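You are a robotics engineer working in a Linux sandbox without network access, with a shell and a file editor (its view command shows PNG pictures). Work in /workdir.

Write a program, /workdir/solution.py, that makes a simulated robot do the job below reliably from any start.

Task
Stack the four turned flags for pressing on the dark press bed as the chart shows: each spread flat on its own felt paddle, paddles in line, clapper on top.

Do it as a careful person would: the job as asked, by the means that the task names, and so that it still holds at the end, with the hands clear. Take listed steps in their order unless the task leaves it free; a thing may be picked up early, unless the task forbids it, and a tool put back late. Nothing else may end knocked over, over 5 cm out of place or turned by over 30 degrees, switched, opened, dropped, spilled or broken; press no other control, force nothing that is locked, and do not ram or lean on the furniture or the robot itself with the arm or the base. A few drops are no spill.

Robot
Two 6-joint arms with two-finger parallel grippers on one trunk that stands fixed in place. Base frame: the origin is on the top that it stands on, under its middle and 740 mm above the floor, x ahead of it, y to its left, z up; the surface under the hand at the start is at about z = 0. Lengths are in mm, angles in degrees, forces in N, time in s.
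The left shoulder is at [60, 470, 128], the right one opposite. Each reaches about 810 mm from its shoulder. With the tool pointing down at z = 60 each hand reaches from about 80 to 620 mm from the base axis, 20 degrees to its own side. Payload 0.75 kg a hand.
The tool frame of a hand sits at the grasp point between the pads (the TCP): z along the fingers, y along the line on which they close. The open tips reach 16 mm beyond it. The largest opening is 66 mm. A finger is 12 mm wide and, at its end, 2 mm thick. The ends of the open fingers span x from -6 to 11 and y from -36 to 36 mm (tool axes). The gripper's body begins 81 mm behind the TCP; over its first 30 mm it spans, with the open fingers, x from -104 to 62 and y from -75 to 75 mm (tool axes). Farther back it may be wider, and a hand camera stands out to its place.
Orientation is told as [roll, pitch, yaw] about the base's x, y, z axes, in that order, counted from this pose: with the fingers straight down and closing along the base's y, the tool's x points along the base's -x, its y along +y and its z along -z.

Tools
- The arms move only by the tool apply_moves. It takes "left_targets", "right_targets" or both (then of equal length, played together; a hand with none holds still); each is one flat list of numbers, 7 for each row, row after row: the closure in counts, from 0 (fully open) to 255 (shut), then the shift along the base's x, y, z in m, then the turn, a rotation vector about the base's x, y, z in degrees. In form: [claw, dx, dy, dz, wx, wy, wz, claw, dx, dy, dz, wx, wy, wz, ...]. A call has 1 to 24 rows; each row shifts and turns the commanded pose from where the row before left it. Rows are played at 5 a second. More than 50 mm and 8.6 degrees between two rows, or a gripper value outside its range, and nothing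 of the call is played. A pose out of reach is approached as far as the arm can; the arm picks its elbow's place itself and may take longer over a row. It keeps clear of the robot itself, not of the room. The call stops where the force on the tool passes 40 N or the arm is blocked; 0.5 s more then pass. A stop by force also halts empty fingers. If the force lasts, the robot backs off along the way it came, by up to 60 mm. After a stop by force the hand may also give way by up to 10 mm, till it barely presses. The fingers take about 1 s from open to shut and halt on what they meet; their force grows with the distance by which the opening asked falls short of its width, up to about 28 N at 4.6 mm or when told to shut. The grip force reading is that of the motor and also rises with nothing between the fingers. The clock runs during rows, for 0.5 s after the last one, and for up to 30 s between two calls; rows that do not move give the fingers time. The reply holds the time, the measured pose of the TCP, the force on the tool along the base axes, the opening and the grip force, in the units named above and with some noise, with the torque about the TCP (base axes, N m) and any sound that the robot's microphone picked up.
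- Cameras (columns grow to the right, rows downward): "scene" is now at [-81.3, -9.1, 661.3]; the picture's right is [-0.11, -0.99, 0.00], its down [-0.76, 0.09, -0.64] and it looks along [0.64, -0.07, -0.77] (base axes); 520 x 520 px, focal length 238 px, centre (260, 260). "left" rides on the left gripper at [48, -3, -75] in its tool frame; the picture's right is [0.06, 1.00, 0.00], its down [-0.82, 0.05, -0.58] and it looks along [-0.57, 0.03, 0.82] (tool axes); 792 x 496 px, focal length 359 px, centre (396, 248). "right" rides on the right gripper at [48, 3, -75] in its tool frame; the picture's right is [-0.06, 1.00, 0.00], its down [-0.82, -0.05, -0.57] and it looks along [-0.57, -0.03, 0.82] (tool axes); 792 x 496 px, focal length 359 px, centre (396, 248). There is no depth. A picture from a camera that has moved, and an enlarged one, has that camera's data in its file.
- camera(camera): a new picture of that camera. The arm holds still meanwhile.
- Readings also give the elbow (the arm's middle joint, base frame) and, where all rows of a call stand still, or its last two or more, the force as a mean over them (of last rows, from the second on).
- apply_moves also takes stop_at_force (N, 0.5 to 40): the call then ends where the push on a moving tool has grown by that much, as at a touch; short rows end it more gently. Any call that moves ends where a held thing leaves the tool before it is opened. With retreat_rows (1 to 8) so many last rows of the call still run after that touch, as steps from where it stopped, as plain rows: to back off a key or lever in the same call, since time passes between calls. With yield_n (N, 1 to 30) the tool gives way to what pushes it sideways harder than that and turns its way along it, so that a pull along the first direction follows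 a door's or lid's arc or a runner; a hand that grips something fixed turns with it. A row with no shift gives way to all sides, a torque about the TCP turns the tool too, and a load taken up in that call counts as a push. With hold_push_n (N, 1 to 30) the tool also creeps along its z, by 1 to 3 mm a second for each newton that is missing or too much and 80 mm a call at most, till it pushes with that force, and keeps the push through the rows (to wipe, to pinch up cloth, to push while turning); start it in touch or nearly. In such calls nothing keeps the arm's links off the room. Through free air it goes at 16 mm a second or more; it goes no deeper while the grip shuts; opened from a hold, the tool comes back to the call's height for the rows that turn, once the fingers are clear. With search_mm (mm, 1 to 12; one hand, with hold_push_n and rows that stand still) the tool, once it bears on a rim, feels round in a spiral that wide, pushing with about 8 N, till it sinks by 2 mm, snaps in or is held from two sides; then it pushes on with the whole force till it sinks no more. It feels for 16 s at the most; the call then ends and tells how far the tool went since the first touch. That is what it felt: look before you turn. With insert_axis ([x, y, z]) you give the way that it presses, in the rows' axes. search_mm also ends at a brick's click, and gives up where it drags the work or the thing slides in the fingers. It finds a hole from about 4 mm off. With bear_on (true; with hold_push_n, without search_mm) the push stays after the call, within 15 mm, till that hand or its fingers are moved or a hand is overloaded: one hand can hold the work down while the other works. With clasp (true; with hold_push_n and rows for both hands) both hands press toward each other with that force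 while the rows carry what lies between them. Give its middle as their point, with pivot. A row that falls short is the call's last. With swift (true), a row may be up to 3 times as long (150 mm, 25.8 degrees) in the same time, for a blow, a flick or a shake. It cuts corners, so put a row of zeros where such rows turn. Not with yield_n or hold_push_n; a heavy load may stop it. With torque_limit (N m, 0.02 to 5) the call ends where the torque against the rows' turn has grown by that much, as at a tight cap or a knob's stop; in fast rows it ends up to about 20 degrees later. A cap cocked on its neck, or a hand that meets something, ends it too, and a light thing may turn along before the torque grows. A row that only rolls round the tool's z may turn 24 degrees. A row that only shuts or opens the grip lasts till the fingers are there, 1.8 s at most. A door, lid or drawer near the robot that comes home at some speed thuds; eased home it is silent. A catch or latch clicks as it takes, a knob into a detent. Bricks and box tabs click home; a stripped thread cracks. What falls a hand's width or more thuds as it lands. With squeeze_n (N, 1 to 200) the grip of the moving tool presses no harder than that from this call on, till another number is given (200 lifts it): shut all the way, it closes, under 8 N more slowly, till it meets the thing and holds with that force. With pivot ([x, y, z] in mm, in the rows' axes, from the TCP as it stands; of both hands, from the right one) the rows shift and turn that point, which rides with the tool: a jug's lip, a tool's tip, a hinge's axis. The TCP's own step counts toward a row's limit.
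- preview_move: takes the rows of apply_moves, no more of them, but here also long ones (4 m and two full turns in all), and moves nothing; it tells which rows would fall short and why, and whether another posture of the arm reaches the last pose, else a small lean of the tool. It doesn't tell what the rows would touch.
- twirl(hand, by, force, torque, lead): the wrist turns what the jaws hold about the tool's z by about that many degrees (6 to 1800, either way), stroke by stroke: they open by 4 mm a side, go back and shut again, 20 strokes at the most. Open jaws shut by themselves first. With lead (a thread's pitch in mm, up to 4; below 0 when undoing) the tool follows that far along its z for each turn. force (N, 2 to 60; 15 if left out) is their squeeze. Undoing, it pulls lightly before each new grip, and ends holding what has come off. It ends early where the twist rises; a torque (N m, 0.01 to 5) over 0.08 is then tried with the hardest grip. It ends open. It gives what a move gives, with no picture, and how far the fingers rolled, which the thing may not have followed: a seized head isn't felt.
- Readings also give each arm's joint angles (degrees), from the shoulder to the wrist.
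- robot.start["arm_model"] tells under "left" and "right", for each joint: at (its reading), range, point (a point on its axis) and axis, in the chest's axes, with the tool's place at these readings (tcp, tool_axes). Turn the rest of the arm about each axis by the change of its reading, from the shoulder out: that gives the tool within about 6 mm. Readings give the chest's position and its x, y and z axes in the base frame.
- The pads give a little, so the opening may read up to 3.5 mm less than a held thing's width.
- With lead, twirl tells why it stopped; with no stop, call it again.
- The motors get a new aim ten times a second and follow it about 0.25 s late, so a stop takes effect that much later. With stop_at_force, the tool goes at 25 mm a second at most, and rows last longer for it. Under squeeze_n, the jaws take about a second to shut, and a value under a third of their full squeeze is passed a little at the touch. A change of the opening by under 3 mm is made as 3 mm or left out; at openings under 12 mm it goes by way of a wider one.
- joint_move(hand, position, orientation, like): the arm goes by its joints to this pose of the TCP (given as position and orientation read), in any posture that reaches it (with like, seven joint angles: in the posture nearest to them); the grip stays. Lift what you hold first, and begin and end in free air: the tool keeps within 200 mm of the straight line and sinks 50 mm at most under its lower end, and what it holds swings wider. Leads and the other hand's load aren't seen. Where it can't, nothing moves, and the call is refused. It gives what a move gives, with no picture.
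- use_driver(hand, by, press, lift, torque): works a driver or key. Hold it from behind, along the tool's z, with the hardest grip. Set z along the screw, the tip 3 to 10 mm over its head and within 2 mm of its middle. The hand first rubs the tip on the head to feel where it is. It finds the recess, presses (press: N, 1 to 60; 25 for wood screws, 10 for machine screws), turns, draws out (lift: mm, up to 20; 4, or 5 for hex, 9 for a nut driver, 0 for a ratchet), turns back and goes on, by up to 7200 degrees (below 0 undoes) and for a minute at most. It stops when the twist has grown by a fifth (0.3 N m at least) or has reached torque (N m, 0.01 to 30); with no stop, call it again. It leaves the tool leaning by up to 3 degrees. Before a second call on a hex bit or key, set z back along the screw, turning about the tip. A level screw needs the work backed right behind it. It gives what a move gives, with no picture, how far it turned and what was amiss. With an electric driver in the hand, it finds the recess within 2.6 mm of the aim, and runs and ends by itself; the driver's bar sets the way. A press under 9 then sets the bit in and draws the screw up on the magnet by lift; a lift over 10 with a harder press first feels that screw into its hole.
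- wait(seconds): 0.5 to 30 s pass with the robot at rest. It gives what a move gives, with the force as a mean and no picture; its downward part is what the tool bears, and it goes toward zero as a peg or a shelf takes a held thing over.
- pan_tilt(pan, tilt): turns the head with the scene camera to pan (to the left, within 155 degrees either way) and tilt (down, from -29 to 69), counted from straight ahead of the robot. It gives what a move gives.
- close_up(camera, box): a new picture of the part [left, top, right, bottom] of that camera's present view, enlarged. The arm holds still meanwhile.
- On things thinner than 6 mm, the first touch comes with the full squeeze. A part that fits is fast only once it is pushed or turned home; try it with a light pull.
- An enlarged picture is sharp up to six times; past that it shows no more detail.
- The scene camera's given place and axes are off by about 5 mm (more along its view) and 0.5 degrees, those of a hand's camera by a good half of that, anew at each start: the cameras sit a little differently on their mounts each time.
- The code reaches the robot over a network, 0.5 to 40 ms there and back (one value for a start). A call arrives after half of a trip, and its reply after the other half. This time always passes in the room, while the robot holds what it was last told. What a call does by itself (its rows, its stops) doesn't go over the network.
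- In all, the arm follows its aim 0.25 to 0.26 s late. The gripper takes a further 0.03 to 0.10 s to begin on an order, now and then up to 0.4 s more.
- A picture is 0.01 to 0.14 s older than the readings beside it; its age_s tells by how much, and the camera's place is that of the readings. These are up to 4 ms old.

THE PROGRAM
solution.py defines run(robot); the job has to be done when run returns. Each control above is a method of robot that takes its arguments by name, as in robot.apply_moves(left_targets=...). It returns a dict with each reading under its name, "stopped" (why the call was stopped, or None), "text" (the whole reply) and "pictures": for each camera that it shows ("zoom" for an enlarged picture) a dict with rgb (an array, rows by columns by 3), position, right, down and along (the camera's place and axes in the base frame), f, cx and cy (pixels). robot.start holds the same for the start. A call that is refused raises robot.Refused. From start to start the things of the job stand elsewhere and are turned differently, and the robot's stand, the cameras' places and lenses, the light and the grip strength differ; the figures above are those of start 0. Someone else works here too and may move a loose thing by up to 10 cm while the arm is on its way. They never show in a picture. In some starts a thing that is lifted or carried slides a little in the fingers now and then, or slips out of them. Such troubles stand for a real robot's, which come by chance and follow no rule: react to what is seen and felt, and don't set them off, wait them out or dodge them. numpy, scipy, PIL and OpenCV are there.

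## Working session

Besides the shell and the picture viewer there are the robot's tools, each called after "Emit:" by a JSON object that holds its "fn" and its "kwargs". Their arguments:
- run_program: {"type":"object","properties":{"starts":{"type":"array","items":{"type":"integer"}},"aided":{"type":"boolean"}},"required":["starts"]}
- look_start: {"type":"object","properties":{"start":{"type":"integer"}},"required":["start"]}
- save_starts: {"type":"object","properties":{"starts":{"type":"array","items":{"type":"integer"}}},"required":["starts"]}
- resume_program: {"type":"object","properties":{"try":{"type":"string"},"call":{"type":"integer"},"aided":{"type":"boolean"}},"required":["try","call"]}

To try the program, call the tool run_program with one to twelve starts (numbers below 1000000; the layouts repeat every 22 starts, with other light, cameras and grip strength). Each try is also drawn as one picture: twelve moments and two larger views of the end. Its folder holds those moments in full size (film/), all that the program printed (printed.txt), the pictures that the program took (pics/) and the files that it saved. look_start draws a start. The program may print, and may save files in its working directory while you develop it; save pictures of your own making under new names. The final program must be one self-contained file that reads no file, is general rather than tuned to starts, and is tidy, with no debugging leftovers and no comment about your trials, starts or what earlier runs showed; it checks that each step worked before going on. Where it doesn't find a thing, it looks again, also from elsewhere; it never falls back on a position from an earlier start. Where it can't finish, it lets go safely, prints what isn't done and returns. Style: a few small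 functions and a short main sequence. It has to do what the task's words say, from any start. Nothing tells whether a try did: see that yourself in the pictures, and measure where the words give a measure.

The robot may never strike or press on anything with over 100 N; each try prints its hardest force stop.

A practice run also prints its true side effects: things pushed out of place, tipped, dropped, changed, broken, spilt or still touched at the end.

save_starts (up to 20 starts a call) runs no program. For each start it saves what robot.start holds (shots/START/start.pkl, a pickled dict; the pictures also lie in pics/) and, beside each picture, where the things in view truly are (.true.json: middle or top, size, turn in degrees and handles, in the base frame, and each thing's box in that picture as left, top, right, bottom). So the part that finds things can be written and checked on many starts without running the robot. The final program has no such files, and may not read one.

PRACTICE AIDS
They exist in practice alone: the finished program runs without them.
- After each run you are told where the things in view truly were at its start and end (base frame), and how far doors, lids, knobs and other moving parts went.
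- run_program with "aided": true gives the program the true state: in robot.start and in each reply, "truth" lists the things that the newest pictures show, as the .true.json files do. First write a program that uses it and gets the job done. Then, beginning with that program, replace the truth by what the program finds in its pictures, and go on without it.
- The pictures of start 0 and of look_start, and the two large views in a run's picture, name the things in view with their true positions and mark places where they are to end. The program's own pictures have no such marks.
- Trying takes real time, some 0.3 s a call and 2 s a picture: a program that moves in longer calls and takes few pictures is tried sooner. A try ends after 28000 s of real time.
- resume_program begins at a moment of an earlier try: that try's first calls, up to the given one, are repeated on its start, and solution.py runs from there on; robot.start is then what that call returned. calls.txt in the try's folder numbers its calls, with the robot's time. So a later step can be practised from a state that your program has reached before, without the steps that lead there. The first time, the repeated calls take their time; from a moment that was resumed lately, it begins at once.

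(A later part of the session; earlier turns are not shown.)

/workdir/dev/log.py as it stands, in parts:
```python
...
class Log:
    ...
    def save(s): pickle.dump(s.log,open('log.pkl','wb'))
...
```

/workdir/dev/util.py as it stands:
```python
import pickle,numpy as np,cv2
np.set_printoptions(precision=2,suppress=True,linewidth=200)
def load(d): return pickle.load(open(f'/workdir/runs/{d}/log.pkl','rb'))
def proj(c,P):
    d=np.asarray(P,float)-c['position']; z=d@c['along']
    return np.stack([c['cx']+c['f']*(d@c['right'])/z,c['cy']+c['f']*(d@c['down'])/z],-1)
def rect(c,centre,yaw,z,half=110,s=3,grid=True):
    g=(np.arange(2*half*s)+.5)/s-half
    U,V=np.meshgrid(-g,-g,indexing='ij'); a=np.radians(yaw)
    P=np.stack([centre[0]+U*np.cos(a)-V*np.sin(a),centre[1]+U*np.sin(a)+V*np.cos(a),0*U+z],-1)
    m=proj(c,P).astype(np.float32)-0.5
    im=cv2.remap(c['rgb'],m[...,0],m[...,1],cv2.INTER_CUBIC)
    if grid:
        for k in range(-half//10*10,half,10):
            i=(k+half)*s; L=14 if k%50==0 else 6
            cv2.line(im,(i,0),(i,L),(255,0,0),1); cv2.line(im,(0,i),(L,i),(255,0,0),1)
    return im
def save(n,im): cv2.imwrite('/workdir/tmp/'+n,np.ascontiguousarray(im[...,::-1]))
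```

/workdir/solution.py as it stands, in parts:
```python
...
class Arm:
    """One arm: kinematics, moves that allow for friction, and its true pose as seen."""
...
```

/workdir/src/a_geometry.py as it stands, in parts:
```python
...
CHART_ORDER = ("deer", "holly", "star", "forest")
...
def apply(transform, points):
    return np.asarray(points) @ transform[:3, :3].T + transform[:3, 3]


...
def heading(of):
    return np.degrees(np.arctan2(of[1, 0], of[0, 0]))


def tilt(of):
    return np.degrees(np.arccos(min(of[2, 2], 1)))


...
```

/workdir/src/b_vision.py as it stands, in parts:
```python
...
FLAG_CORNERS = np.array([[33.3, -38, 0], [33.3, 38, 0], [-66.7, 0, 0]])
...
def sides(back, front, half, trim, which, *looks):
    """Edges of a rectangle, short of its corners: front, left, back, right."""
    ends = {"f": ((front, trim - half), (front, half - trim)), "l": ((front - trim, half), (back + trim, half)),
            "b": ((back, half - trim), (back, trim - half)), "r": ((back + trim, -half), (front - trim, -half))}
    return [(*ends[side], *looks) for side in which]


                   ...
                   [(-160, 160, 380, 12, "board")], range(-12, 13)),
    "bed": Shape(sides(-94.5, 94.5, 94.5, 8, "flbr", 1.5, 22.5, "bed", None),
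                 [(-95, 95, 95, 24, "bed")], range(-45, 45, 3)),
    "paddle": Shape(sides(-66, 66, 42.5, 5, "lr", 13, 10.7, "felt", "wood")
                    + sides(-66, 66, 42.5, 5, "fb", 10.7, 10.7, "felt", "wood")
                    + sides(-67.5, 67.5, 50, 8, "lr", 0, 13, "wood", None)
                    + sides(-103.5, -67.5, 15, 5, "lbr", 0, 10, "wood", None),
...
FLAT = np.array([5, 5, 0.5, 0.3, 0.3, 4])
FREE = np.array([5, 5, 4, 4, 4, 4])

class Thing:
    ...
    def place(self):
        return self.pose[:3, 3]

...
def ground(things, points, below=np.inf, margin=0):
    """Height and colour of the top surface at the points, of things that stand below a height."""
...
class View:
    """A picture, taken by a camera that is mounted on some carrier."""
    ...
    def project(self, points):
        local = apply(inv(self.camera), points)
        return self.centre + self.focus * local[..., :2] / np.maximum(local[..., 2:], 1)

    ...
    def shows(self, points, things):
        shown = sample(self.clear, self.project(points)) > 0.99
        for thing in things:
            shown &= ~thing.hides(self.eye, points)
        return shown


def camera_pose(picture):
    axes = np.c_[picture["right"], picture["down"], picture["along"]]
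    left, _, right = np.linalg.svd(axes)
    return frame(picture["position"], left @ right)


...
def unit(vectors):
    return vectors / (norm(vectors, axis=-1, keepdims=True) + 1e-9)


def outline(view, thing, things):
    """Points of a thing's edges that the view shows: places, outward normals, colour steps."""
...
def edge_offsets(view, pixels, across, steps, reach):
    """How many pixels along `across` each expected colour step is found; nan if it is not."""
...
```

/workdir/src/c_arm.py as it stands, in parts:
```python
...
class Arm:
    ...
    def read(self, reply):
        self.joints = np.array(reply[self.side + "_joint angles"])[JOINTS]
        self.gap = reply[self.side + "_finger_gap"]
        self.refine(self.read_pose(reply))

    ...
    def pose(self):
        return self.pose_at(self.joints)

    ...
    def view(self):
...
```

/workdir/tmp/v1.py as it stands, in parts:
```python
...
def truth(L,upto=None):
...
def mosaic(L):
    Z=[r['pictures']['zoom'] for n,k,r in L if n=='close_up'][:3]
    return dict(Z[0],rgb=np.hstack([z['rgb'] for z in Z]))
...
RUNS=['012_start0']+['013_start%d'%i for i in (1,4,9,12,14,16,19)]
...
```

```bash
cd /workdir && cat tmp/v1.py tmp/v3.py tmp/s1.py dev/e5.py; cat tmp/mm.py; cat tmp/lay.py; ls shots | head -50
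```

```text
import sys,time,glob; sys.path.insert(0,'/workdir/dev')
from util import load,save
for f in ('a_geometry','b_vision','c_arm'): exec(open(f'/workdir/src/{f}.py').read())
np.set_printoptions(precision=1,suppress=True,linewidth=200)
def truth(L,upto=None):
    T={}
    for n,k,r in L[:upto]:
        for t in r.get('truth',[]):
            c=np.array(t['centre'],float); nm=t['name']
            if 'paddle' in nm: T[nm,round(c[1]/10)]=Thing('paddle',pose(c[0],c[1],c[2]-7,t['yaw']+90)@pose(18))
            elif 'bed' in nm: T[nm]=Thing('bed',pose(c[0],c[1],c[2]-12,t['yaw']))
            elif 'board' in nm: T[nm]=Thing('board',pose(c[0],c[1],0,t['yaw']+90))
            elif 'clapper' in nm: T[nm]=Thing('clapper',pose(c[0],c[1],c[2]-28,t['yaw']+90))
            elif 'flag' in nm:
                C=np.array(t['own_corners'][:3]); m=C.mean(0); d=m-C[2]; T[nm]=Thing(nm.split()[1],pose(m[0],m[1],0,np.degrees(np.arctan2(d[1],d[0]))))
    return list(T.values())
def mosaic(L):
    Z=[r['pictures']['zoom'] for n,k,r in L if n=='close_up'][:3]
    return dict(Z[0],rgb=np.hstack([z['rgb'] for z in Z]))
def draw(view,rgb,things):
    im=rgb.copy()
    for t in things:
        for u,v in view.project(outline(view,t,things)[:,:3]): cv2.circle(im,(int(u*8),int(v*8)),9,(255,0,255) if t.confirmed else (255,0,0),-1,cv2.LINE_AA,3)
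    return im
SYM=dict(bed=90,clapper=180,board=180)
def cmp(t,T):
    o=min([o for o in T if o.kind==t.kind],key=lambda o:norm(o.place-t.place)); return np.r_[t.place-o.place,wrapped(heading(t.pose)-heading(o.pose),SYM.get(t.kind,360)),tilt(t.pose)]
RUNS=['012_start0']+['013_start%d'%i for i in (1,4,9,12,14,16,19)]
if __name__=='__main__':
  ims=[]; C={}
  for run in RUNS:
    L=load(run); T=truth(L); pic=mosaic(L); v=View(pic,camera_pose(pic),np.eye(4))
    t0=time.time(); x,P,poses=fit(v,T,{t:np.array([.5,.5,.3,.2,.2,.4]) if t.kind!='clapper' else FLAT for t in T},np.diag([5,5,5,.5,.5,.5])**2)
    print(run,x,'%.2fs'%(time.time()-t0),' '.join('%s %d/%d'%(t.kind[:3],t.matched,t.shown) for t in T),[between(t.pose,poses[t]) for t in T if t.kind=='clapper'])
    for t in T: t.pose=poses[t]
    ims.append(draw(v,pic['rgb'],T)[60:440])
    def col(P,O=[]):
        P=P[v.shows(P,O)]; return sample(v.colours,v.project(P))/COLOUR_GAIN if len(P)>20 else np.full((1,3),np.nan)
    G=np.array([[a,b,0] for a in np.linspace(-1,1,15) for b in np.linspace(-1,1,15)])
    ref=np.median(col(G*[20,300,0]+[130,0,0]),0)
    for t in T:
        O=[o for o in T if o is not t]
        parts={'board':[('board',G*[140,360,0]+[0,0,12])],'bed':[('bed',G*85+[0,0,24])],'paddle':[('felt',G*35+[0,0,11]),('wood',G*10+[-85,0,10])],'clapper':[('clapper',G*40+[0,0,30])]}.get(t.kind,[(t.kind,np.random.dirichlet([1,1,1],300)@FLAG_CORNERS*.9)])
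        for nm,P in parts:
            c=col(apply(t.pose,P),O)-ref; C.setdefault(nm,[]).append(np.r_[np.median(c,0),np.percentile(c[:,2],[20,90])])
  np.set_printoptions(precision=2)
  for k,a in C.items(): print('%-8s'%k,np.nanmedian(a,0),np.nanmin(a,0),np.nanmax(a,0))
  save('a.png',np.vstack([ims[i] for i in (1,3,4,6)]))
exec(open('/workdir/tmp/v1.py').read().split("if __name__")[0]); exec(open('/workdir/src/d_cell.py').read())
class Fake:
    def __init__(s,L): s.L=L; s.start=L[0][2]; s.z=[r for n,k,r in L if n=='close_up']
    def pan_tilt(s,**k): pass
    def camera(s,camera): return [r for n,k,r in s.L if n=='camera'][0] if camera=='scene' else s.pic
    def close_up(s,**k): return s.z.pop(0)
Cell.park=lambda s,a:None
if __name__=='__main__':
  ims=[]
  for run in [RUNS[int(a)] for a in sys.argv[1:]] or RUNS:
    L=load(run); T=truth(L); rb=Fake(L); cell=Cell(rb); t0=time.time(); cell.survey()
    off=cmp(cell.board,T)
    print(run,'%.1fs'%(time.time()-t0),off,len(cell.things))
    B=[t for t in T if t.kind=='board'][0]; G=cell.board.pose@inv(B.pose)
    for t in T: t.pose=G@t.pose
    for t in cell.things[1:]:
        e=cmp(t,T)
        if abs(e).max()>2 or t.matched<.7*t.shown: print('   ',t.kind,e,t.matched,t.shown)
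    for n,k,r in L:
        if 'time_s' in r: last=r
        if n=='camera' and k['camera']!='scene':
            A=getattr(cell,k['camera']); A.read(last); rb.pic=r; A.doubt=A.doubt+np.diag(np.r_[np.zeros(6),DRIFT]**2); p=A.pose
            try: v=cell.look(A)
            except Trouble as e: print(e)
            print('  ',A.side[0],between(p,A.pose),np.sqrt(np.diag(A.pose_doubt))[3:],'%d/%d'%(sum(t.matched for t in cell.things),sum(t.shown for t in cell.things)),' '.join('%s:%d/%d'%(t.kind[:3],t.matched,t.shown) for t in cell.things if t.shown>20 and t.matched<.6*t.shown))
            ims.append(cv2.resize(draw(v,r['pictures'][A.side]['rgb'],cell.things),None,fx=.66,fy=.66,interpolation=cv2.INTER_AREA))
  save('a.png',np.vstack([np.hstack(ims[i:i+3]) for i in range(0,min(12,len(ims)//3*3),3)]))
import sys,json; sys.path.insert(0,'dev')
from util import *
from vis0 import *
def truth(i):
    seen={}
    for c in ['scene','left','right']:
        for t in json.load(open(f'shots/{i}/pics/000_{c}.true.json'))['things']: seen[(t['name'],tuple(t['centre']))]=t
    return list(seen.values())
if __name__=='__main__':
  S={}; tops=[]
  for i in list(range(20))+list(range(22,42)):
    s=pickle.load(open(f'shots/{i}/start.pkl','rb')); v=View(s['pictures']['scene']); T=truth(i)
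    l=np.log(v.rgb.astype(np.float32)+12); F=np.dstack([l[...,0]-l[...,2],l[...,0]-l[...,1],l.mean(2)])
    def samp(c,r,z):
        g=np.linspace(-r,r,7); P=np.array([[c[0]+a,c[1]+b,z] for a in g for b in g]); return np.median(v.at(F,v.project(P)[None])[0],0)
    ref=np.median([samp((x,y),20,0) for x in (60,110) for y in (-250,-150,150,250)],0)
    S.setdefault('ref',[]).append(ref)
    for t in T:
        c=t['centre']; n=t['name']
        if 'paddle' in n: S.setdefault('felt',[]).append(samp(c,25,22)-ref)
        if 'bed' in n: S.setdefault(n,[]).append(samp(c,50,36)-ref)
        if 'clapper' in n: S.setdefault(n,[]).append(samp(c,30,45)-ref)
        if 'flag' in n and (i%22 in (3,8,9,10,11,12,14,17,19) or 'deer' in n or 'forest' in n): S.setdefault(n,[]).append(samp(c,12,0)-ref)
    S.setdefault('board',[]).append(samp((430,330),20,12)-ref if s['left_position'][1]>400 else np.full(3,np.nan))
    S.setdefault('table right',[]).append(samp((480,-470),20,0)-ref); S.setdefault('shirt',[]).append(samp((300,-700),20,0)-ref)
    if i in (0,5,16,19,23,26,35,40):
        X,Y=np.meshgrid(np.arange(700,0,-2.5),np.arange(700,-700,-2.5),indexing='ij'); im=v.at(v.rgb,v.project(np.dstack([X,Y,0*X]))).copy()
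        for k in range(0,560,40): cv2.line(im,(k,0),(k,8),(255,0,0)); cv2.line(im,(0,k),(8,k),(255,0,0))
        tops.append(im)
  for k,a in S.items(): a=np.array(a); print('%-20s'%k,np.nanmedian(a,0),np.nanpercentile(a,3,0),np.nanpercentile(a,97,0))
  save('a.png',np.vstack([np.hstack(tops[i:i+2]) for i in range(0,8,2)]))
def run(robot):
    robot=Log(robot)
    R,L=Arm(robot,'right'),Arm(robot,'left')
    L.move(pose(300,480,300)); R.move(pose(300,-520,300))
    robot.pan_tilt(pan=0,tilt=58)
    c=robot.camera(camera='scene')['pictures']['scene']
    P=np.array([[x,y,0] for x in (140,530) for y in (-600,570)])-c['position']
    uv=np.c_[P@c['right'],P@c['down']]/(P@c['along'])[:,None]*c['f']+[c['cx'],c['cy']]
    size=int(max(np.ptp(uv[:,0])/3,np.ptp(uv[:,1])))+1; l,t=((uv.min(0)+uv.max(0))/2-[1.5*size,size/2]).astype(int).tolist()
    robot.say(c['f'],uv.round().tolist(),size)
    for k in range(3): robot.close_up(camera='scene',box=[l+k*size,t,l+k*size+size,t+size])
    for A,ps in ((R,[pose(300,-300,220),pose(330,-450,130,90),pose(230,-40,120),pose(230,-40,60)]),(L,[pose(280,300,220),pose(230,380,130,-40),pose(400,100,160,90,25),pose(215,80,120)])):
        for p in ps:
            n=len(robot.log); A.move(p); e1=between(A.pose,p); A.move(p,within=1.5); robot.say(A.side,e1,between(A.pose,p),len(robot.log)-n,A.sag)
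            robot.camera(camera=A.side)
        if A is R:
            R.move(pose(300,-300,200))
            for g in (30,22,0,66): R.fingers(g); robot.say(g,R.gap)
            R.move(pose(300,-520,300))
    robot.save()
import sys,cv2,numpy as np,glob
# usage: mm.py out cols height files...
out,cols,h=sys.argv[1],int(sys.argv[2]),int(sys.argv[3])
ims=[]
for f in sys.argv[4:]:
    a=cv2.imread(f); s=h/a.shape[0]; a=cv2.resize(a,None,fx=s,fy=s,interpolation=cv2.INTER_AREA)[:h]
    cv2.putText(a,f.split('/')[-1][:-4],(3,14),0,0.5,(0,255,255),1); ims.append(a)
rows=[np.hstack(ims[i:i+cols]) for i in range(0,len(ims),cols)]
W=max(r.shape[1] for r in rows)
cv2.imwrite(out,np.vstack([np.pad(r,((0,0),(0,W-r.shape[1]),(0,0))) for r in rows]))
import sys; sys.path.insert(0,'tmp'); sys.path.insert(0,'dev')
from s1 import *
for i in range(20):
    T=truth(i); s=''
    for t in sorted(T,key=lambda t:(t['name'],t['centre'][1])):
        n=t['name']
        if any(k in n for k in ('paddle','bed','clapper')):
            s+=' %s(%d,%d,%d|%.0f)'%(n.split()[-1][:3],t['centre'][0],t['centre'][1],t.get('yaw',0),t.get('tilt',0))
    print(i,s)
print([t for t in truth(0)])
0
1
10
11
12
13
14
15
16
17
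18
19
2
22
23
24
25
26
27
28
29
3
30
31
32
33
34
35
36
37
38
39
4
40
41
5
6
7
8
9
```

View /workdir/start0/pics/000_scene.png

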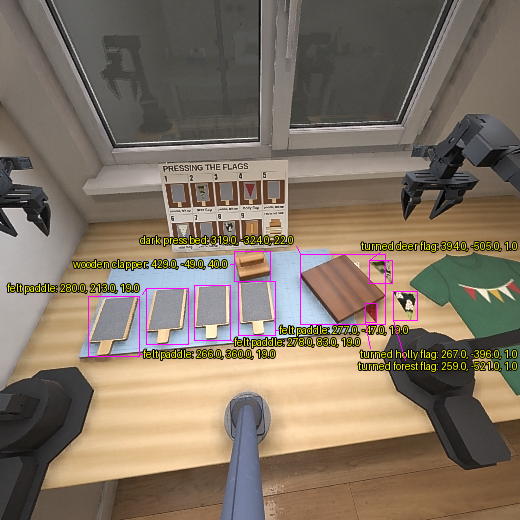

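```bash
cd /workdir && python3 tmp/lay.py | cut -c1-230 | head -20; cat > tmp/ch.py <<'E'
exec(open('/workdir/tmp/v1.py').read().split("if __name__")[0])
ims=[]
for run in RUNS:
    L=load(run); pic=mosaic(L); print(pic['rgb'].shape, pic['f'])
    ims.append(cv2.resize(pic['rgb'],None,fx=.62,fy=.62,interpolation=cv2.INTER_AREA))
save('a.png',np.vstack([np.hstack(ims[i:i+2]) for i in range(0,8,2)]))
E
python3 tmp/ch.py
```

```text
0  bed(319,-324,22|3) pad(277,-47,-91|0) pad(278,83,-91|0) pad(280,213,-91|0) pad(266,360,-91|0) cla(429,-49,-172|0)
1  bed(344,-260,159|2) pad(231,-19,116|0) pad(291,142,-90|0) pad(291,272,-90|0) pad(265,456,-76|0) cla(456,77,0|0)
2  bed(326,-260,49|0) pad(210,-53,84|0) pad(281,72,-91|0) pad(258,206,-77|0) pad(218,374,-81|0) cla(445,3,-1|0)
3  bed(315,-247,14|0) pad(286,-41,-91|0) pad(287,89,-91|0) pad(228,219,83|0) pad(247,400,5|0) cla(451,117,83|0)
4  bed(393,-294,107|0) pad(221,-75,87|0) pad(291,72,-90|0) pad(291,202,-90|0) pad(291,427,-69|8) cla(398,-98,16|0)
5  bed(311,-313,-87|1) pad(283,-87,-111|0) pad(286,65,-90|0) pad(287,195,-90|0) pad(287,325,-90|0) cla(451,56,-101|0)
6  bed(321,-282,159|0) pad(276,-53,-90|0) pad(277,77,-90|0) pad(251,212,-99|0) pad(283,382,-10|0) cla(441,12,0|0)
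7  bed(378,-262,-162|0) pad(232,-32,89|0) pad(277,102,-89|0) pad(206,231,95|0) pad(266,418,96|0) cla(440,118,22|0)
8  bed(325,-221,-11|0) pad(283,-28,-91|0) pad(285,102,-91|0) pad(285,256,100|0) pad(217,442,166|0) cla(449,34,-1|0)
9  bed(321,-222,11|0) pad(288,-34,-90|0) pad(287,96,-90|0) pad(286,226,-90|0) pad(277,405,-150|0) cla(452,32,0|0)
10  bed(357,-235,-106|0) pad(284,-30,-90|0) pad(285,100,-90|0) pad(286,230,-90|0) pad(308,439,73|0) cla(442,153,171|0)
11  bed(319,-247,-101|0) pad(282,-35,-90|0) pad(281,95,-90|0) pad(280,225,-90|0) pad(266,403,99|0) cla(444,132,-2|0)
12  bed(312,-238,-89|0) pad(278,-59,-89|0) pad(275,71,-89|0) pad(273,201,-89|0) pad(245,357,-55|0) cla(433,92,85|0)
13  bed(364,-302,177|1) pad(290,-62,-90|0) pad(291,68,-90|0) pad(321,221,94|0) pad(251,384,-108|0) cla(452,55,-161|0)
14  bed(312,-229,20|0) pad(290,-45,-90|0) pad(169,95,-93|6) pad(290,215,-90|0) pad(276,395,-113|0) cla(426,77,-104|0)
15  bed(311,-268,-69|0) pad(236,-48,-87|0) pad(271,86,-92|0) pad(276,216,-92|0) pad(293,376,39|0) cla(434,15,-2|0)
16  bed(372,-296,104|1) pad(283,-41,-90|0) pad(283,89,-90|0) pad(282,219,-90|0) pad(294,429,-5|8) cla(446,-97,104|0)
17  bed(334,-222,-166|0) pad(255,9,-94|0) pad(264,139,-94|0) pad(272,268,-94|0) pad(282,449,153|0) cla(424,62,-4|0)
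18  bed(322,-312,-103|2) pad(273,-59,-88|0) pad(198,92,-91|0) pad(266,201,-88|0) pad(262,331,-88|0) cla(436,11,2|0)
19  bed(339,-229,-150|0) pad(279,7,-90|0) pad(179,137,-94|0) pad(279,267,-90|0) pad(237,490,-159|0) cla(444,72,0|0)
(520, 1560, 3) 897.5
(520, 1560, 3) 892.4
(520, 1560, 3) 891.5
(520, 1560, 3) 894.0
(520, 1560, 3) 892.2
(520, 1560, 3) 897.8
(520, 1560, 3) 892.6
(520, 1560, 3) 893.5
```

View /workdir/tmp/a.png

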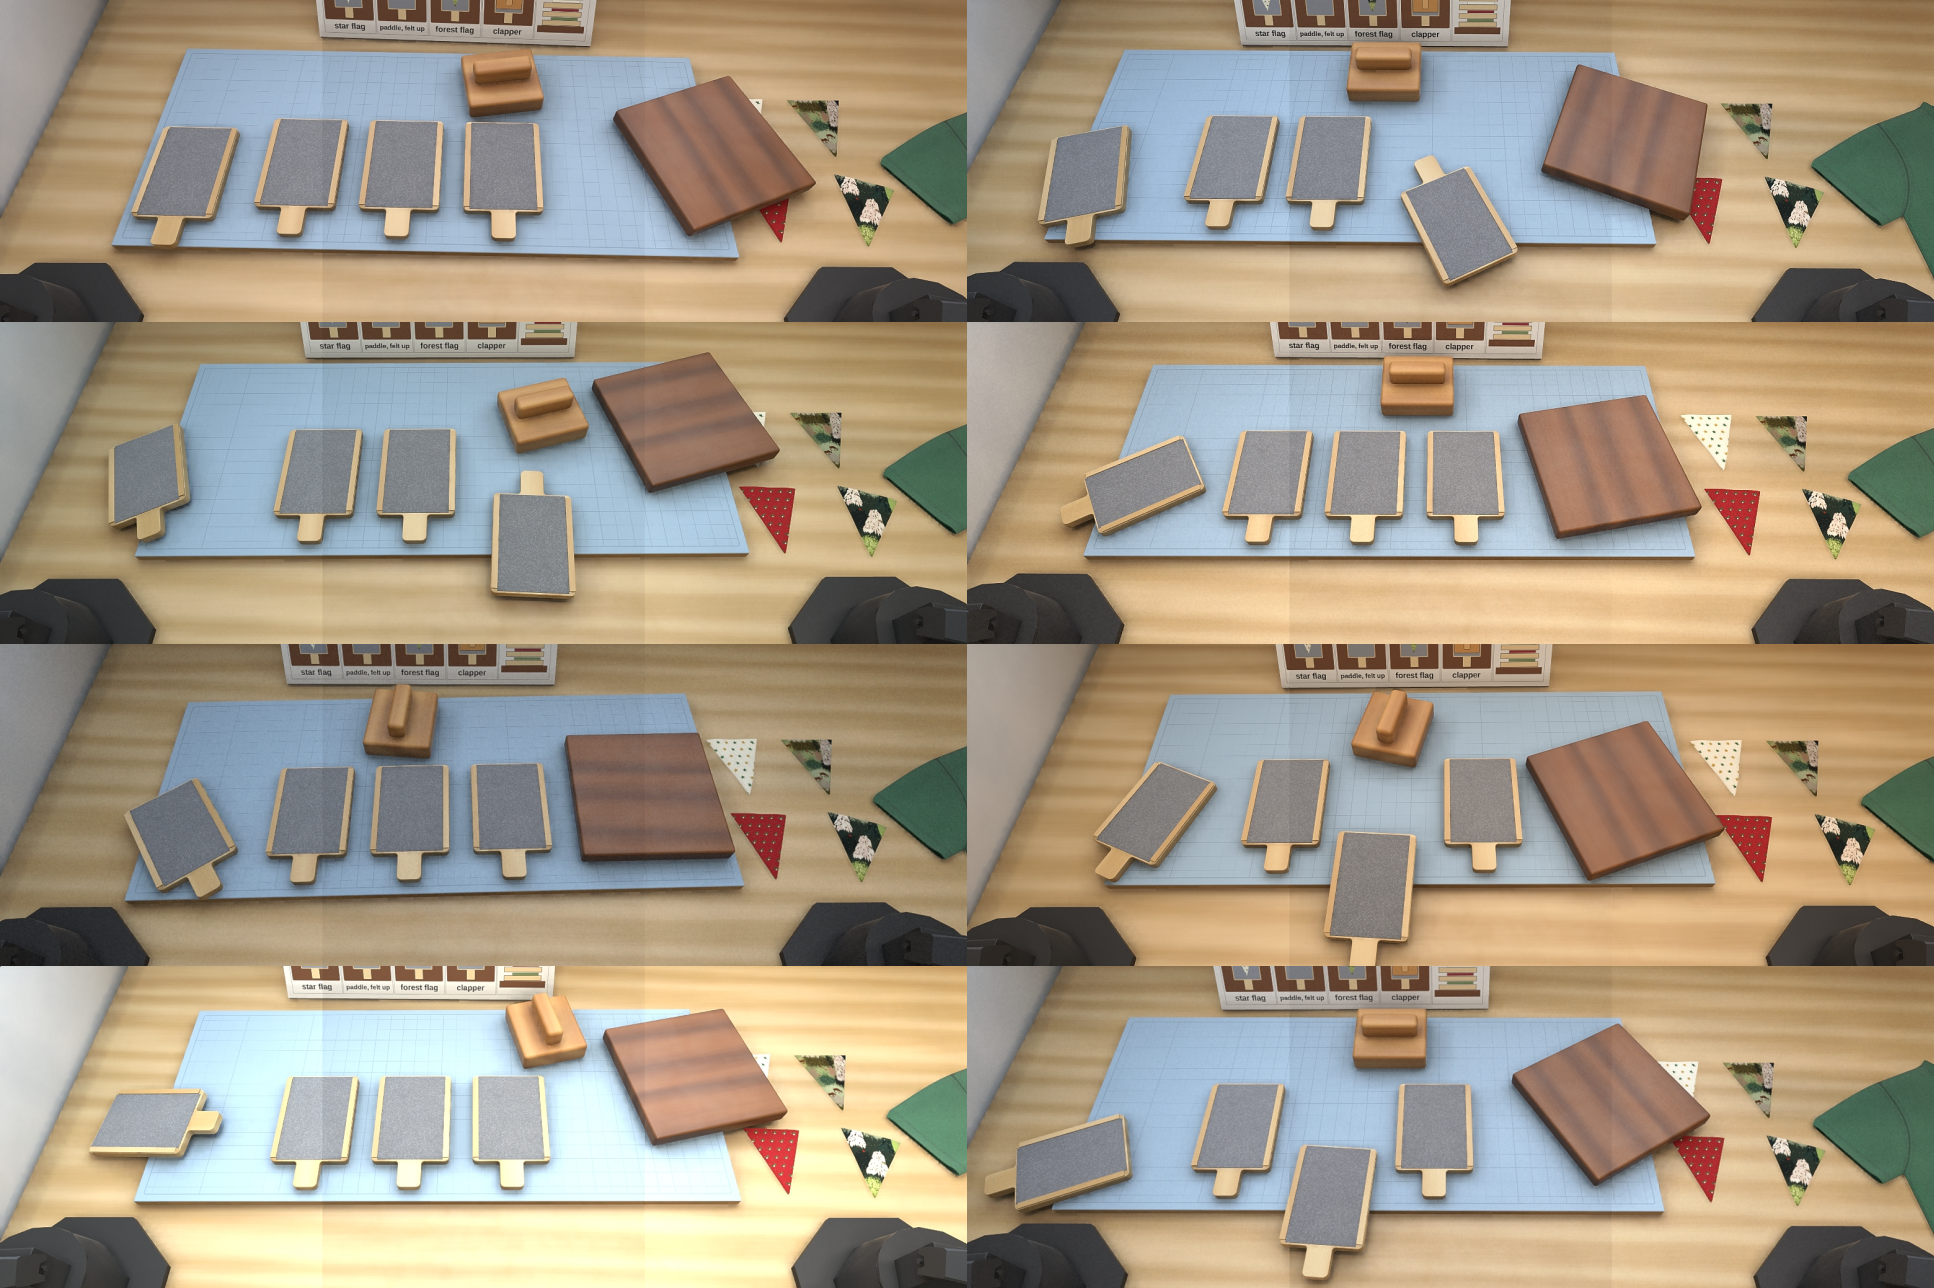

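```bash
cd /workdir && cat > tmp/cal.py <<'E'
exec(open('/workdir/tmp/v1.py').read().split("if __name__")[0])
from collections import defaultdict
D=defaultdict(list)
def stats(v,T,tag):
    for t in T:
        if tilt(t.pose)>0.9: continue
        O=[o for o in T if o is not t]
        for e,((P,n),(_,_,lo,hi,ins,out)) in enumerate(zip(t.shape.lines,t.shape.edges)):
            P=apply(t.pose,P); n=t.pose[:3,:3]@n; front=(v.eye-P[0])@n>0
            P=P+t.pose[:3,2]*(lo if front else hi); P=P[v.shows(P,O)]
            if len(P)<6: continue
            be=COLOURS[out] if out else ground(T,P+2*n,t.place[2]-7)[1]
            px=v.project(P); al=v.project(P+np.cross(n,(0,0,1)))-px; ac=unit(al[:,::-1]*(1,-1)); g=((v.project(P+n)-px)*ac).sum(1); ac*=np.sign(g)[:,None]; g=abs(g)
            gz=((v.project(P+(0,0,1))-px)*ac).sum(1)
            o=edge_offsets(v,px,ac,np.broadcast_to(COLOURS[ins]-be,P.shape),np.maximum(g*4,4))
            if np.isfinite(o).sum()>4:
                k=t.kind if t.kind not in CHART_ORDER else 'flag'
                grp={'paddle':['rail','rail','feltend','feltend','side','side','hside','hend','hside'][e%9]}.get(k,'')
                D[k,grp,bool(front)].append((tag,np.nanmedian(o/g),np.median(gz/g),np.isfinite(o).mean(),np.nanstd(o/g)))
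for run in RUNS:
    L=load(run); T=truth(L); pic=mosaic(L); v=View(pic,camera_pose(pic),np.eye(4))
    for it in range(2):
        x,P,poses=fit(v,T,{t:(np.array([.7,.7,.2,.1,.1,.6]) if t.kind not in('clapper','bed') else FLAT if t.kind=='clapper' else np.array([1,1,1,2,2,1])) for t in T},np.diag([5,5,5,.5,.5,.5])**2)
    for t in T: t.pose=poses[t]
    stats(v,T,0)
    class R: start=L[0][2]; camera=lambda s,camera:s.pic
    rb=R(); arms={s:Arm(rb,s) for s in('left','right')}
    for n,k,r in L:
        if 'time_s' in r: last=r
        if n=='camera' and k['camera']!='scene':
            A=arms[k['camera']]; A.read(last); rb.pic=r; v=A.view()
            fit(v,T,{t:KNOWN/2 for t in T},A.pose_doubt); fit(v,T,{t:KNOWN/2 for t in T},np.diag([2,2,2,1,1,1]))
            stats(v,T,1)
np.set_printoptions(precision=2)
for k,a in sorted(D.items()):
    a=np.array(a); s=''
    for tag in (0,1):
        b=a[a[:,0]==tag]
        if len(b)<4: continue
        ok=abs(b[:,1]-np.median(b[:,1]))<2.5
        c=np.linalg.lstsq(np.c_[np.ones(ok.sum()),b[ok,2]],b[ok,1],rcond=None)[0]
        s+=' | n%d med %.2f mad %.2f fit(dn,dz) %s found %.2f sd %.2f'%(len(b),np.median(b[:,1]),np.median(abs(b[:,1]-np.median(b[:,1]))),c,b[:,3].mean(),np.median(b[:,4]))
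    print(k,s)
E
python3 tmp/cal.py
```

```text
('board', '', False)  | n24 med 0.04 mad 0.03 fit(dn,dz) [ 0.11 -0.07] found 1.00 sd 0.16 | n108 med 0.14 mad 0.61 fit(dn,dz) [0.12 0.07] found 0.96 sd 0.18
('board', '', True)  | n8 med 0.05 mad 0.01 fit(dn,dz) [0.17 0.26] found 1.00 sd 0.07 | n26 med -0.25 mad 0.32 fit(dn,dz) [-0.28 -0.97] found 0.94 sd 0.08
('clapper', '', False)  | n17 med 0.37 mad 0.16 fit(dn,dz) [0.37 0.16] found 0.94 sd 0.17 | n59 med 0.50 mad 0.58 fit(dn,dz) [0.19 0.48] found 0.85 sd 0.27
('clapper', '', True)  | n15 med 0.22 mad 0.11 fit(dn,dz) [0.3  0.14] found 1.00 sd 0.12 | n68 med 0.05 mad 0.28 fit(dn,dz) [-0.01 -0.06] found 0.99 sd 0.13
('flag', '', False)  | n58 med -0.25 mad 0.25 fit(dn,dz) [ 0.16 -0.7 ] found 0.99 sd 0.47 | n76 med -0.19 mad 0.29 fit(dn,dz) [-0.2   0.19] found 0.98 sd 0.45
('flag', '', True)  | n27 med -0.72 mad 0.39 fit(dn,dz) [-3.7  -4.02] found 1.00 sd 0.46 | n53 med -0.61 mad 0.33 fit(dn,dz) [-0.6   0.04] found 0.97 sd 0.34
('paddle', 'feltend', False)  | n31 med -2.58 mad 0.26 fit(dn,dz) [-2.97  0.66] found 0.94 sd 0.16 | n78 med -0.64 mad 0.72 fit(dn,dz) [-0.28 -0.74] found 0.92 sd 0.18
('paddle', 'feltend', True)  | n31 med -0.43 mad 0.19 fit(dn,dz) [0.01 1.02] found 0.99 sd 0.10 | n76 med -0.13 mad 0.17 fit(dn,dz) [-0.3  -0.48] found 0.98 sd 0.06
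('paddle', 'hend', False)  | n4 med -0.00 mad 0.05 fit(dn,dz) [-0.98  1.57] found 1.00 sd 0.14 | n18 med 0.95 mad 0.55 fit(dn,dz) [-0.07  1.31] found 0.99 sd 0.13
('paddle', 'hend', True)  | n26 med 0.06 mad 0.14 fit(dn,dz) [-1.43 -3.22] found 0.99 sd 0.23 | n39 med 0.85 mad 0.18 fit(dn,dz) [1.21 2.66] found 1.00 sd 0.17
('paddle', 'hside', False)  | n31 med 0.04 mad 0.20 fit(dn,dz) [ 0.33 -0.75] found 0.99 sd 0.41 | n74 med 0.34 mad 0.34 fit(dn,dz) [0.2  0.31] found 1.00 sd 0.18
('paddle', 'hside', True)  | n29 med -0.13 mad 0.15 fit(dn,dz) [-0.16  0.09] found 0.99 sd 0.26 | n55 med -0.51 mad 0.39 fit(dn,dz) [-0.32  0.42] found 0.97 sd 0.10
('paddle', 'rail', False)  | n35 med -0.31 mad 0.13 fit(dn,dz) [-0.68  1.02] found 1.00 sd 0.08 | n131 med 0.24 mad 0.59 fit(dn,dz) [-0.32  0.93] found 0.97 sd 0.11
('paddle', 'rail', True)  | n28 med -0.49 mad 0.31 fit(dn,dz) [-0.9  -1.38] found 1.00 sd 0.10 | n101 med -0.51 mad 0.30 fit(dn,dz) [-0.63 -0.2 ] found 0.97 sd 0.09
('paddle', 'side', False)  | n37 med -0.18 mad 0.29 fit(dn,dz) [ 0.08 -1.01] found 0.97 sd 0.10 | n127 med -0.21 mad 0.30 fit(dn,dz) [-0.07 -0.24] found 0.97 sd 0.10
('paddle', 'side', True)  | n26 med -0.28 mad 0.31 fit(dn,dz) [-0.2   0.56] found 1.00 sd 0.15 | n112 med -0.69 mad 0.29 fit(dn,dz) [-0.29  0.59] found 0.97 sd 0.14
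```

```bash
cd /workdir && sed -i 's/np.array(\[1,1,1,2,2,1\])) for t in T}/np.array([.01]*6)) for t in T if t.kind!="bed"}/; s/for t in T: t.pose=poses\[t\]/for t in poses: t.pose=poses[t]/; s/{t:KNOWN\/2 for t in T}/{t:KNOWN\/2 for t in T if t.kind!="bed"}/g; s/^for run in RUNS:/for run in [RUNS[i] for i in (2,3,4,5,7)]:/' tmp/cal.py && python3 tmp/cal.py | grep bed; cat > tmp/z.py <<'E'
exec(open('/workdir/tmp/v1.py').read().split("if __name__")[0])
ims=[]
for i in (3,4,5):
    L=load(RUNS[i]); T=truth(L); pic=mosaic(L); v=View(pic,camera_pose(pic),np.eye(4))
    fit(v,T,{t:np.array([.7,.7,.2,.1,.1,.6]) for t in T if t.kind not in('bed','clapper')},np.diag([5,5,5,.5,.5,.5])**2)
    b=[t for t in T if t.kind=='bed'][0]; c=v.project(b.place).astype(int)
    im=cv2.resize(pic['rgb'][c[1]-160:c[1]+150,c[0]-160:c[0]+160],None,fx=2,fy=2,interpolation=cv2.INTER_CUBIC)
    for u,w in (v.project(outline(v,b,T)[:,:3])-c+160+.5)*2-.5: cv2.circle(im,(int(u*8),int(w*8)),7,(0,255,0),-1,cv2.LINE_AA,3)
    ims.append(im)
save('a.png',np.hstack(ims))
E
python3 tmp/z.py
```

```text
('bed', '', False)  | n10 med -1.02 mad 0.36 fit(dn,dz) [ 1.85 -3.83] found 0.99 sd 0.26 | n31 med -0.79 mad 0.51 fit(dn,dz) [-0.76 -0.08] found 0.94 sd 0.25
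('bed', '', True)  | n10 med -1.35 mad 0.51 fit(dn,dz) [-2.4  -2.16] found 0.90 sd 0.31 | n21 med -2.99 mad 0.54 fit(dn,dz) [-2.31  1.09] found 0.92 sd 0.34
```

View /workdir/tmp/a.png

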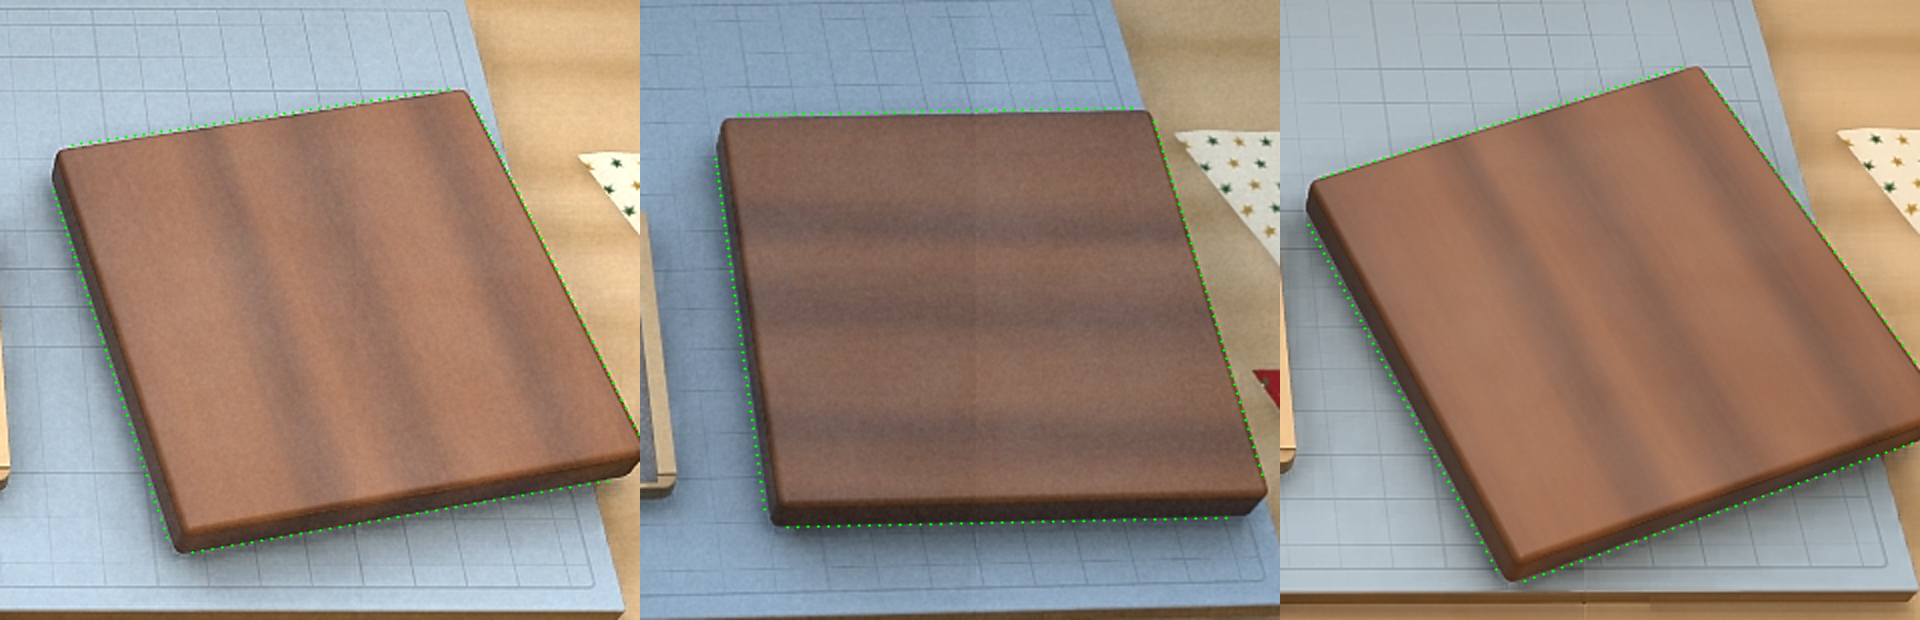

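```bash
cd /workdir && cat >> tmp/cal.py <<'E'
for k in [('bed','',True),('bed','',False),('paddle','feltend',False)]:
    a=np.array(D[k]); a=a[np.argsort(a[:,2])]; print(k,' '.join('%d:%.2f>%.1f'%(r[0],r[2],r[1]) for r in a[::max(1,len(a)//30)]))
E
python3 tmp/cal.py | tail -3
```

```text
('bed', '', True) 1:-1.23>-3.9 1:-1.19>-3.4 1:-0.91>-3.5 1:-0.85>-3.7 1:-0.84>-2.5 1:-0.84>-3.2 1:-0.83>-3.1 1:-0.82>0.5 1:-0.76>0.5 1:-0.68>-3.0 1:-0.61>-3.7 1:-0.57>-3.1 0:-0.52>-1.8 0:-0.49>-2.2 0:-0.48>-0.9 0:-0.44>-1.2 1:-0.44>-1.7 0:-0.43>-0.7 0:-0.41>-2.0 0:-0.32>-0.8 0:-0.32>-1.5 1:-0.28>-1.3 0:-0.26>-1.0 0:-0.23>-3.6 1:-0.22>-3.4 1:-0.18>-3.4 1:-0.15>-2.8 1:-0.15>-2.6 1:-0.07>0.5 1:-0.04>0.9 1:-0.04>-1.9
('bed', '', False) 1:0.12>-0.0 1:0.13>-0.3 1:0.14>0.6 1:0.21>0.1 1:0.22>0.5 1:0.32>3.2 1:0.32>-0.2 1:0.40>-1.3 1:0.49>-1.9 1:0.52>-0.6 1:0.53>-2.4 0:0.54>0.3 0:0.58>-1.1 1:0.58>-1.9 1:0.58>-1.8 1:0.59>-0.5 1:0.61>-0.9 0:0.64>-0.1 0:0.64>-1.0 1:0.66>-1.2 1:0.67>-0.8 0:0.73>-0.1 0:0.75>-1.5 1:0.76>-0.7 0:0.77>-1.2 0:0.80>-2.1 0:0.82>-1.0 0:0.84>-0.9 1:0.84>-1.2 1:0.89>-1.4 1:0.98>-1.0 1:1.14>-1.9 1:1.28>-1.1 1:1.33>-0.8 1:1.41>-1.2 1:1.44>-0.9 1:1.61>-0.8 1:1.79>0.4 1:1.89>-0.7 1:2.02>-0.2 1:2.03>3.8
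('paddle', 'feltend', False) 1:0.01>-0.1 1:0.08>-0.3 1:0.15>-0.0 1:0.19>0.4 1:0.22>-1.7 1:0.25>-3.9 1:0.33>-0.1 1:0.40>-1.0 0:0.43>-2.3 1:0.43>-1.3 1:0.45>2.3 1:0.45>-0.7 1:0.45>0.4 1:0.49>-1.5 1:0.49>-1.3 1:0.50>-1.7 1:0.50>0.2 1:0.51>-2.1 0:0.54>3.1 0:0.55>-2.7 0:0.58>-1.9 0:0.62>-0.1 0:0.72>-2.3 0:0.72>-2.6 0:0.73>-2.7 0:0.74>-3.0 0:0.75>-2.6 0:0.75>-2.8 1:0.75>0.1 1:0.77>-0.2 1:0.78>0.1 1:0.81>-0.6 0:0.91>-2.1 1:1.08>-2.5 1:1.16>-0.1
```

```bash
cd /workdir && cat > tmp/z.py <<'E'
exec(open('/workdir/tmp/v1.py').read().split("if __name__")[0])
L=load(RUNS[3]); P=[r['pictures'][k['camera']]['rgb'] for n,k,r in L if n=='camera' and k['camera']!='scene']
pic=mosaic(L)['rgb']
a=cv2.resize(pic[170:400,500:867],(792,496),interpolation=cv2.INTER_CUBIC)
save('a.png',np.vstack([np.hstack([P[2],P[3]]),np.hstack([P[5],a])]))
E
python3 tmp/z.py
```

```text
(no output)
```

View /workdir/tmp/a.png

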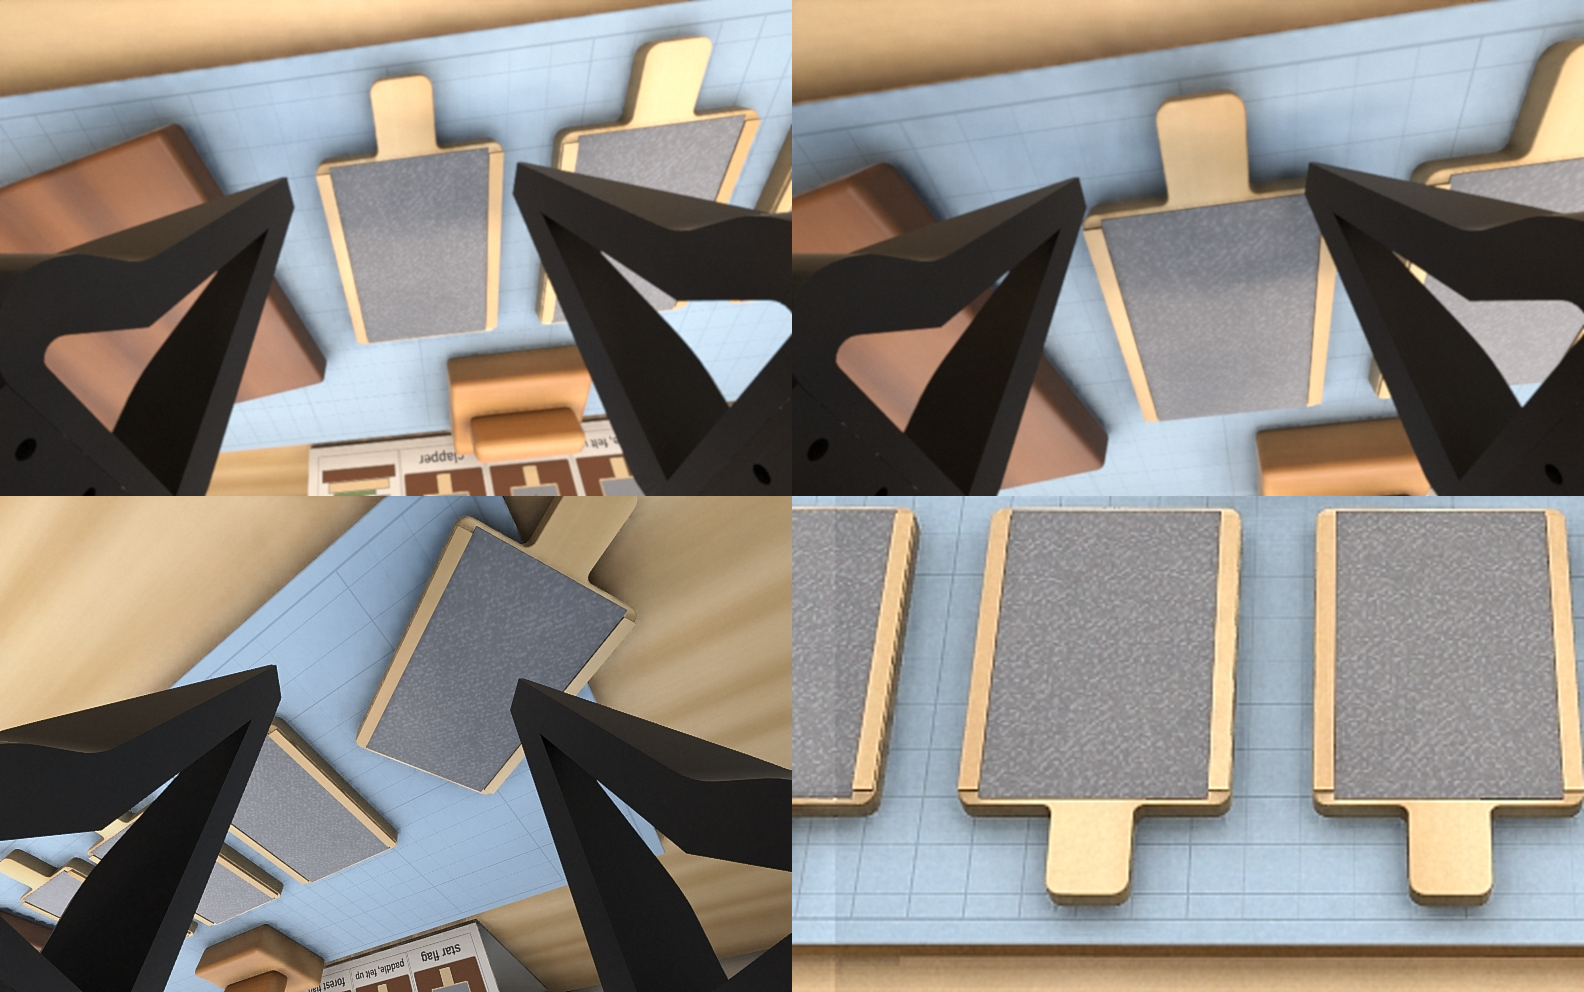

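```bash
cd /workdir && python3 - <<'E'
import re
s=open('src/b_vision.py').read()
s=s.replace('sides(-94.5, 94.5, 94.5, 8, "flbr", 1.5, 22.5, "bed", None)','sides(-93.5, 93.5, 93.5, 8, "flbr", 3.5, 22.5, "bed", None)')
s=s.replace('sides(-66, 66, 42.5, 5, "lr", 13, 10.7, "felt", "wood")','sides(-66, 66, 42.2, 5, "lr", 13, 10.7, "felt", "wood")')
s=s.replace('sides(-66, 66, 42.5, 5, "fb", 10.7, 10.7, "felt", "wood")','sides(-66, 66, 42.2, 5, "fb", 10.7, 9, "felt", "wood")')
s=s.replace('sides(-67.5, 67.5, 50, 8, "lr", 0, 13, "wood", None)','sides(-67.5, 67.5, 49.7, 8, "lr", 0.5, 13, "wood", None)')
s=s.replace('FREE = np.array([5, 5, 4, 4, 4, 4])','FREE = np.array([5, 5, 3, 4, 4, 4])')
open('src/b_vision.py','w').write(s)
E
cat > tmp/lay3.py <<'E'
import sys,json
exec(open('/workdir/tmp/v1.py').read().split("if __name__")[0])
def lay(i):
    seen={}
    for j in (i,i+22):
      for c in ['scene','left','right']:
        for t in json.load(open(f'/workdir/shots/{j}/pics/000_{c}.true.json'))['things']: seen[(t['name'],tuple(t['centre']))]=t
      break
    return truth([(0,0,{'truth':list(seen.values())})])
if __name__=='__main__':
  ims=[]
  for i in (0,1,2,4,5,6,13,15,16,18,19,7):
    T=lay(i); im=np.full((480,480,3),255,np.uint8)
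    px=lambda P:np.int32(np.c_[-P[:,1]-110,560-P[:,0]])
    B=[t for t in T if t.kind=='board'][0]; bed=[t for t in T if t.kind=='bed'][0]
    def box(p,b,c): cv2.polylines(im,[px(apply(p,[[b[0],-b[2],0],[b[1],-b[2],0],[b[1],b[2],0],[b[0],b[2],0]]))],True,c,1,cv2.LINE_AA)
    for t in T:
        for b in t.shape.boxes: box(t.pose,b,(150,150,150) if t is bed else (0,0,0))
        if not t.shape.boxes: cv2.polylines(im,[px(apply(t.pose,FLAG_CORNERS))],True,(255,0,0),1,cv2.LINE_AA); cv2.circle(im,px(apply(t.pose,[[8,0,0]]))[0],2,(255,0,0))
    ax=max([s*bed.pose[:3,k] for k in (0,1) for s in (1,-1)],key=lambda a:a@B.pose[:3,1]*np.sign(B.pose[1,1]))
    box(pose(*ax*42)@bed.pose,bed.shape.boxes[0],(0,150,0)); cv2.circle(im,px(bed.place[None])[0],3,(150,150,150))
    cv2.putText(im,str(i),(5,20),0,.7,(0,0,0),2); ims.append(im)
    print(i,B.place[:2],[(t.kind,apply(inv(B.pose),t.place)[:2].round().tolist(),round(heading(t.pose))) for t in T if not t.shape.boxes and t.kind in('star','deer')])
  save('a.png',np.vstack([np.hstack(ims[i:i+4]) for i in range(0,12,4)]))
E
python3 tmp/lay3.py
```

```text
Traceback (most recent call last):
  File "/workdir/tmp/lay3.py", line 15, in <module>
    B=[t for t in T if t.kind=='board'][0]; bed=[t for t in T if t.kind=='bed'][0]
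      ~~~~~~~~~~~~~~~~~~~~~~~~~~~~~~~~~^^^
IndexError: list index out of range
```

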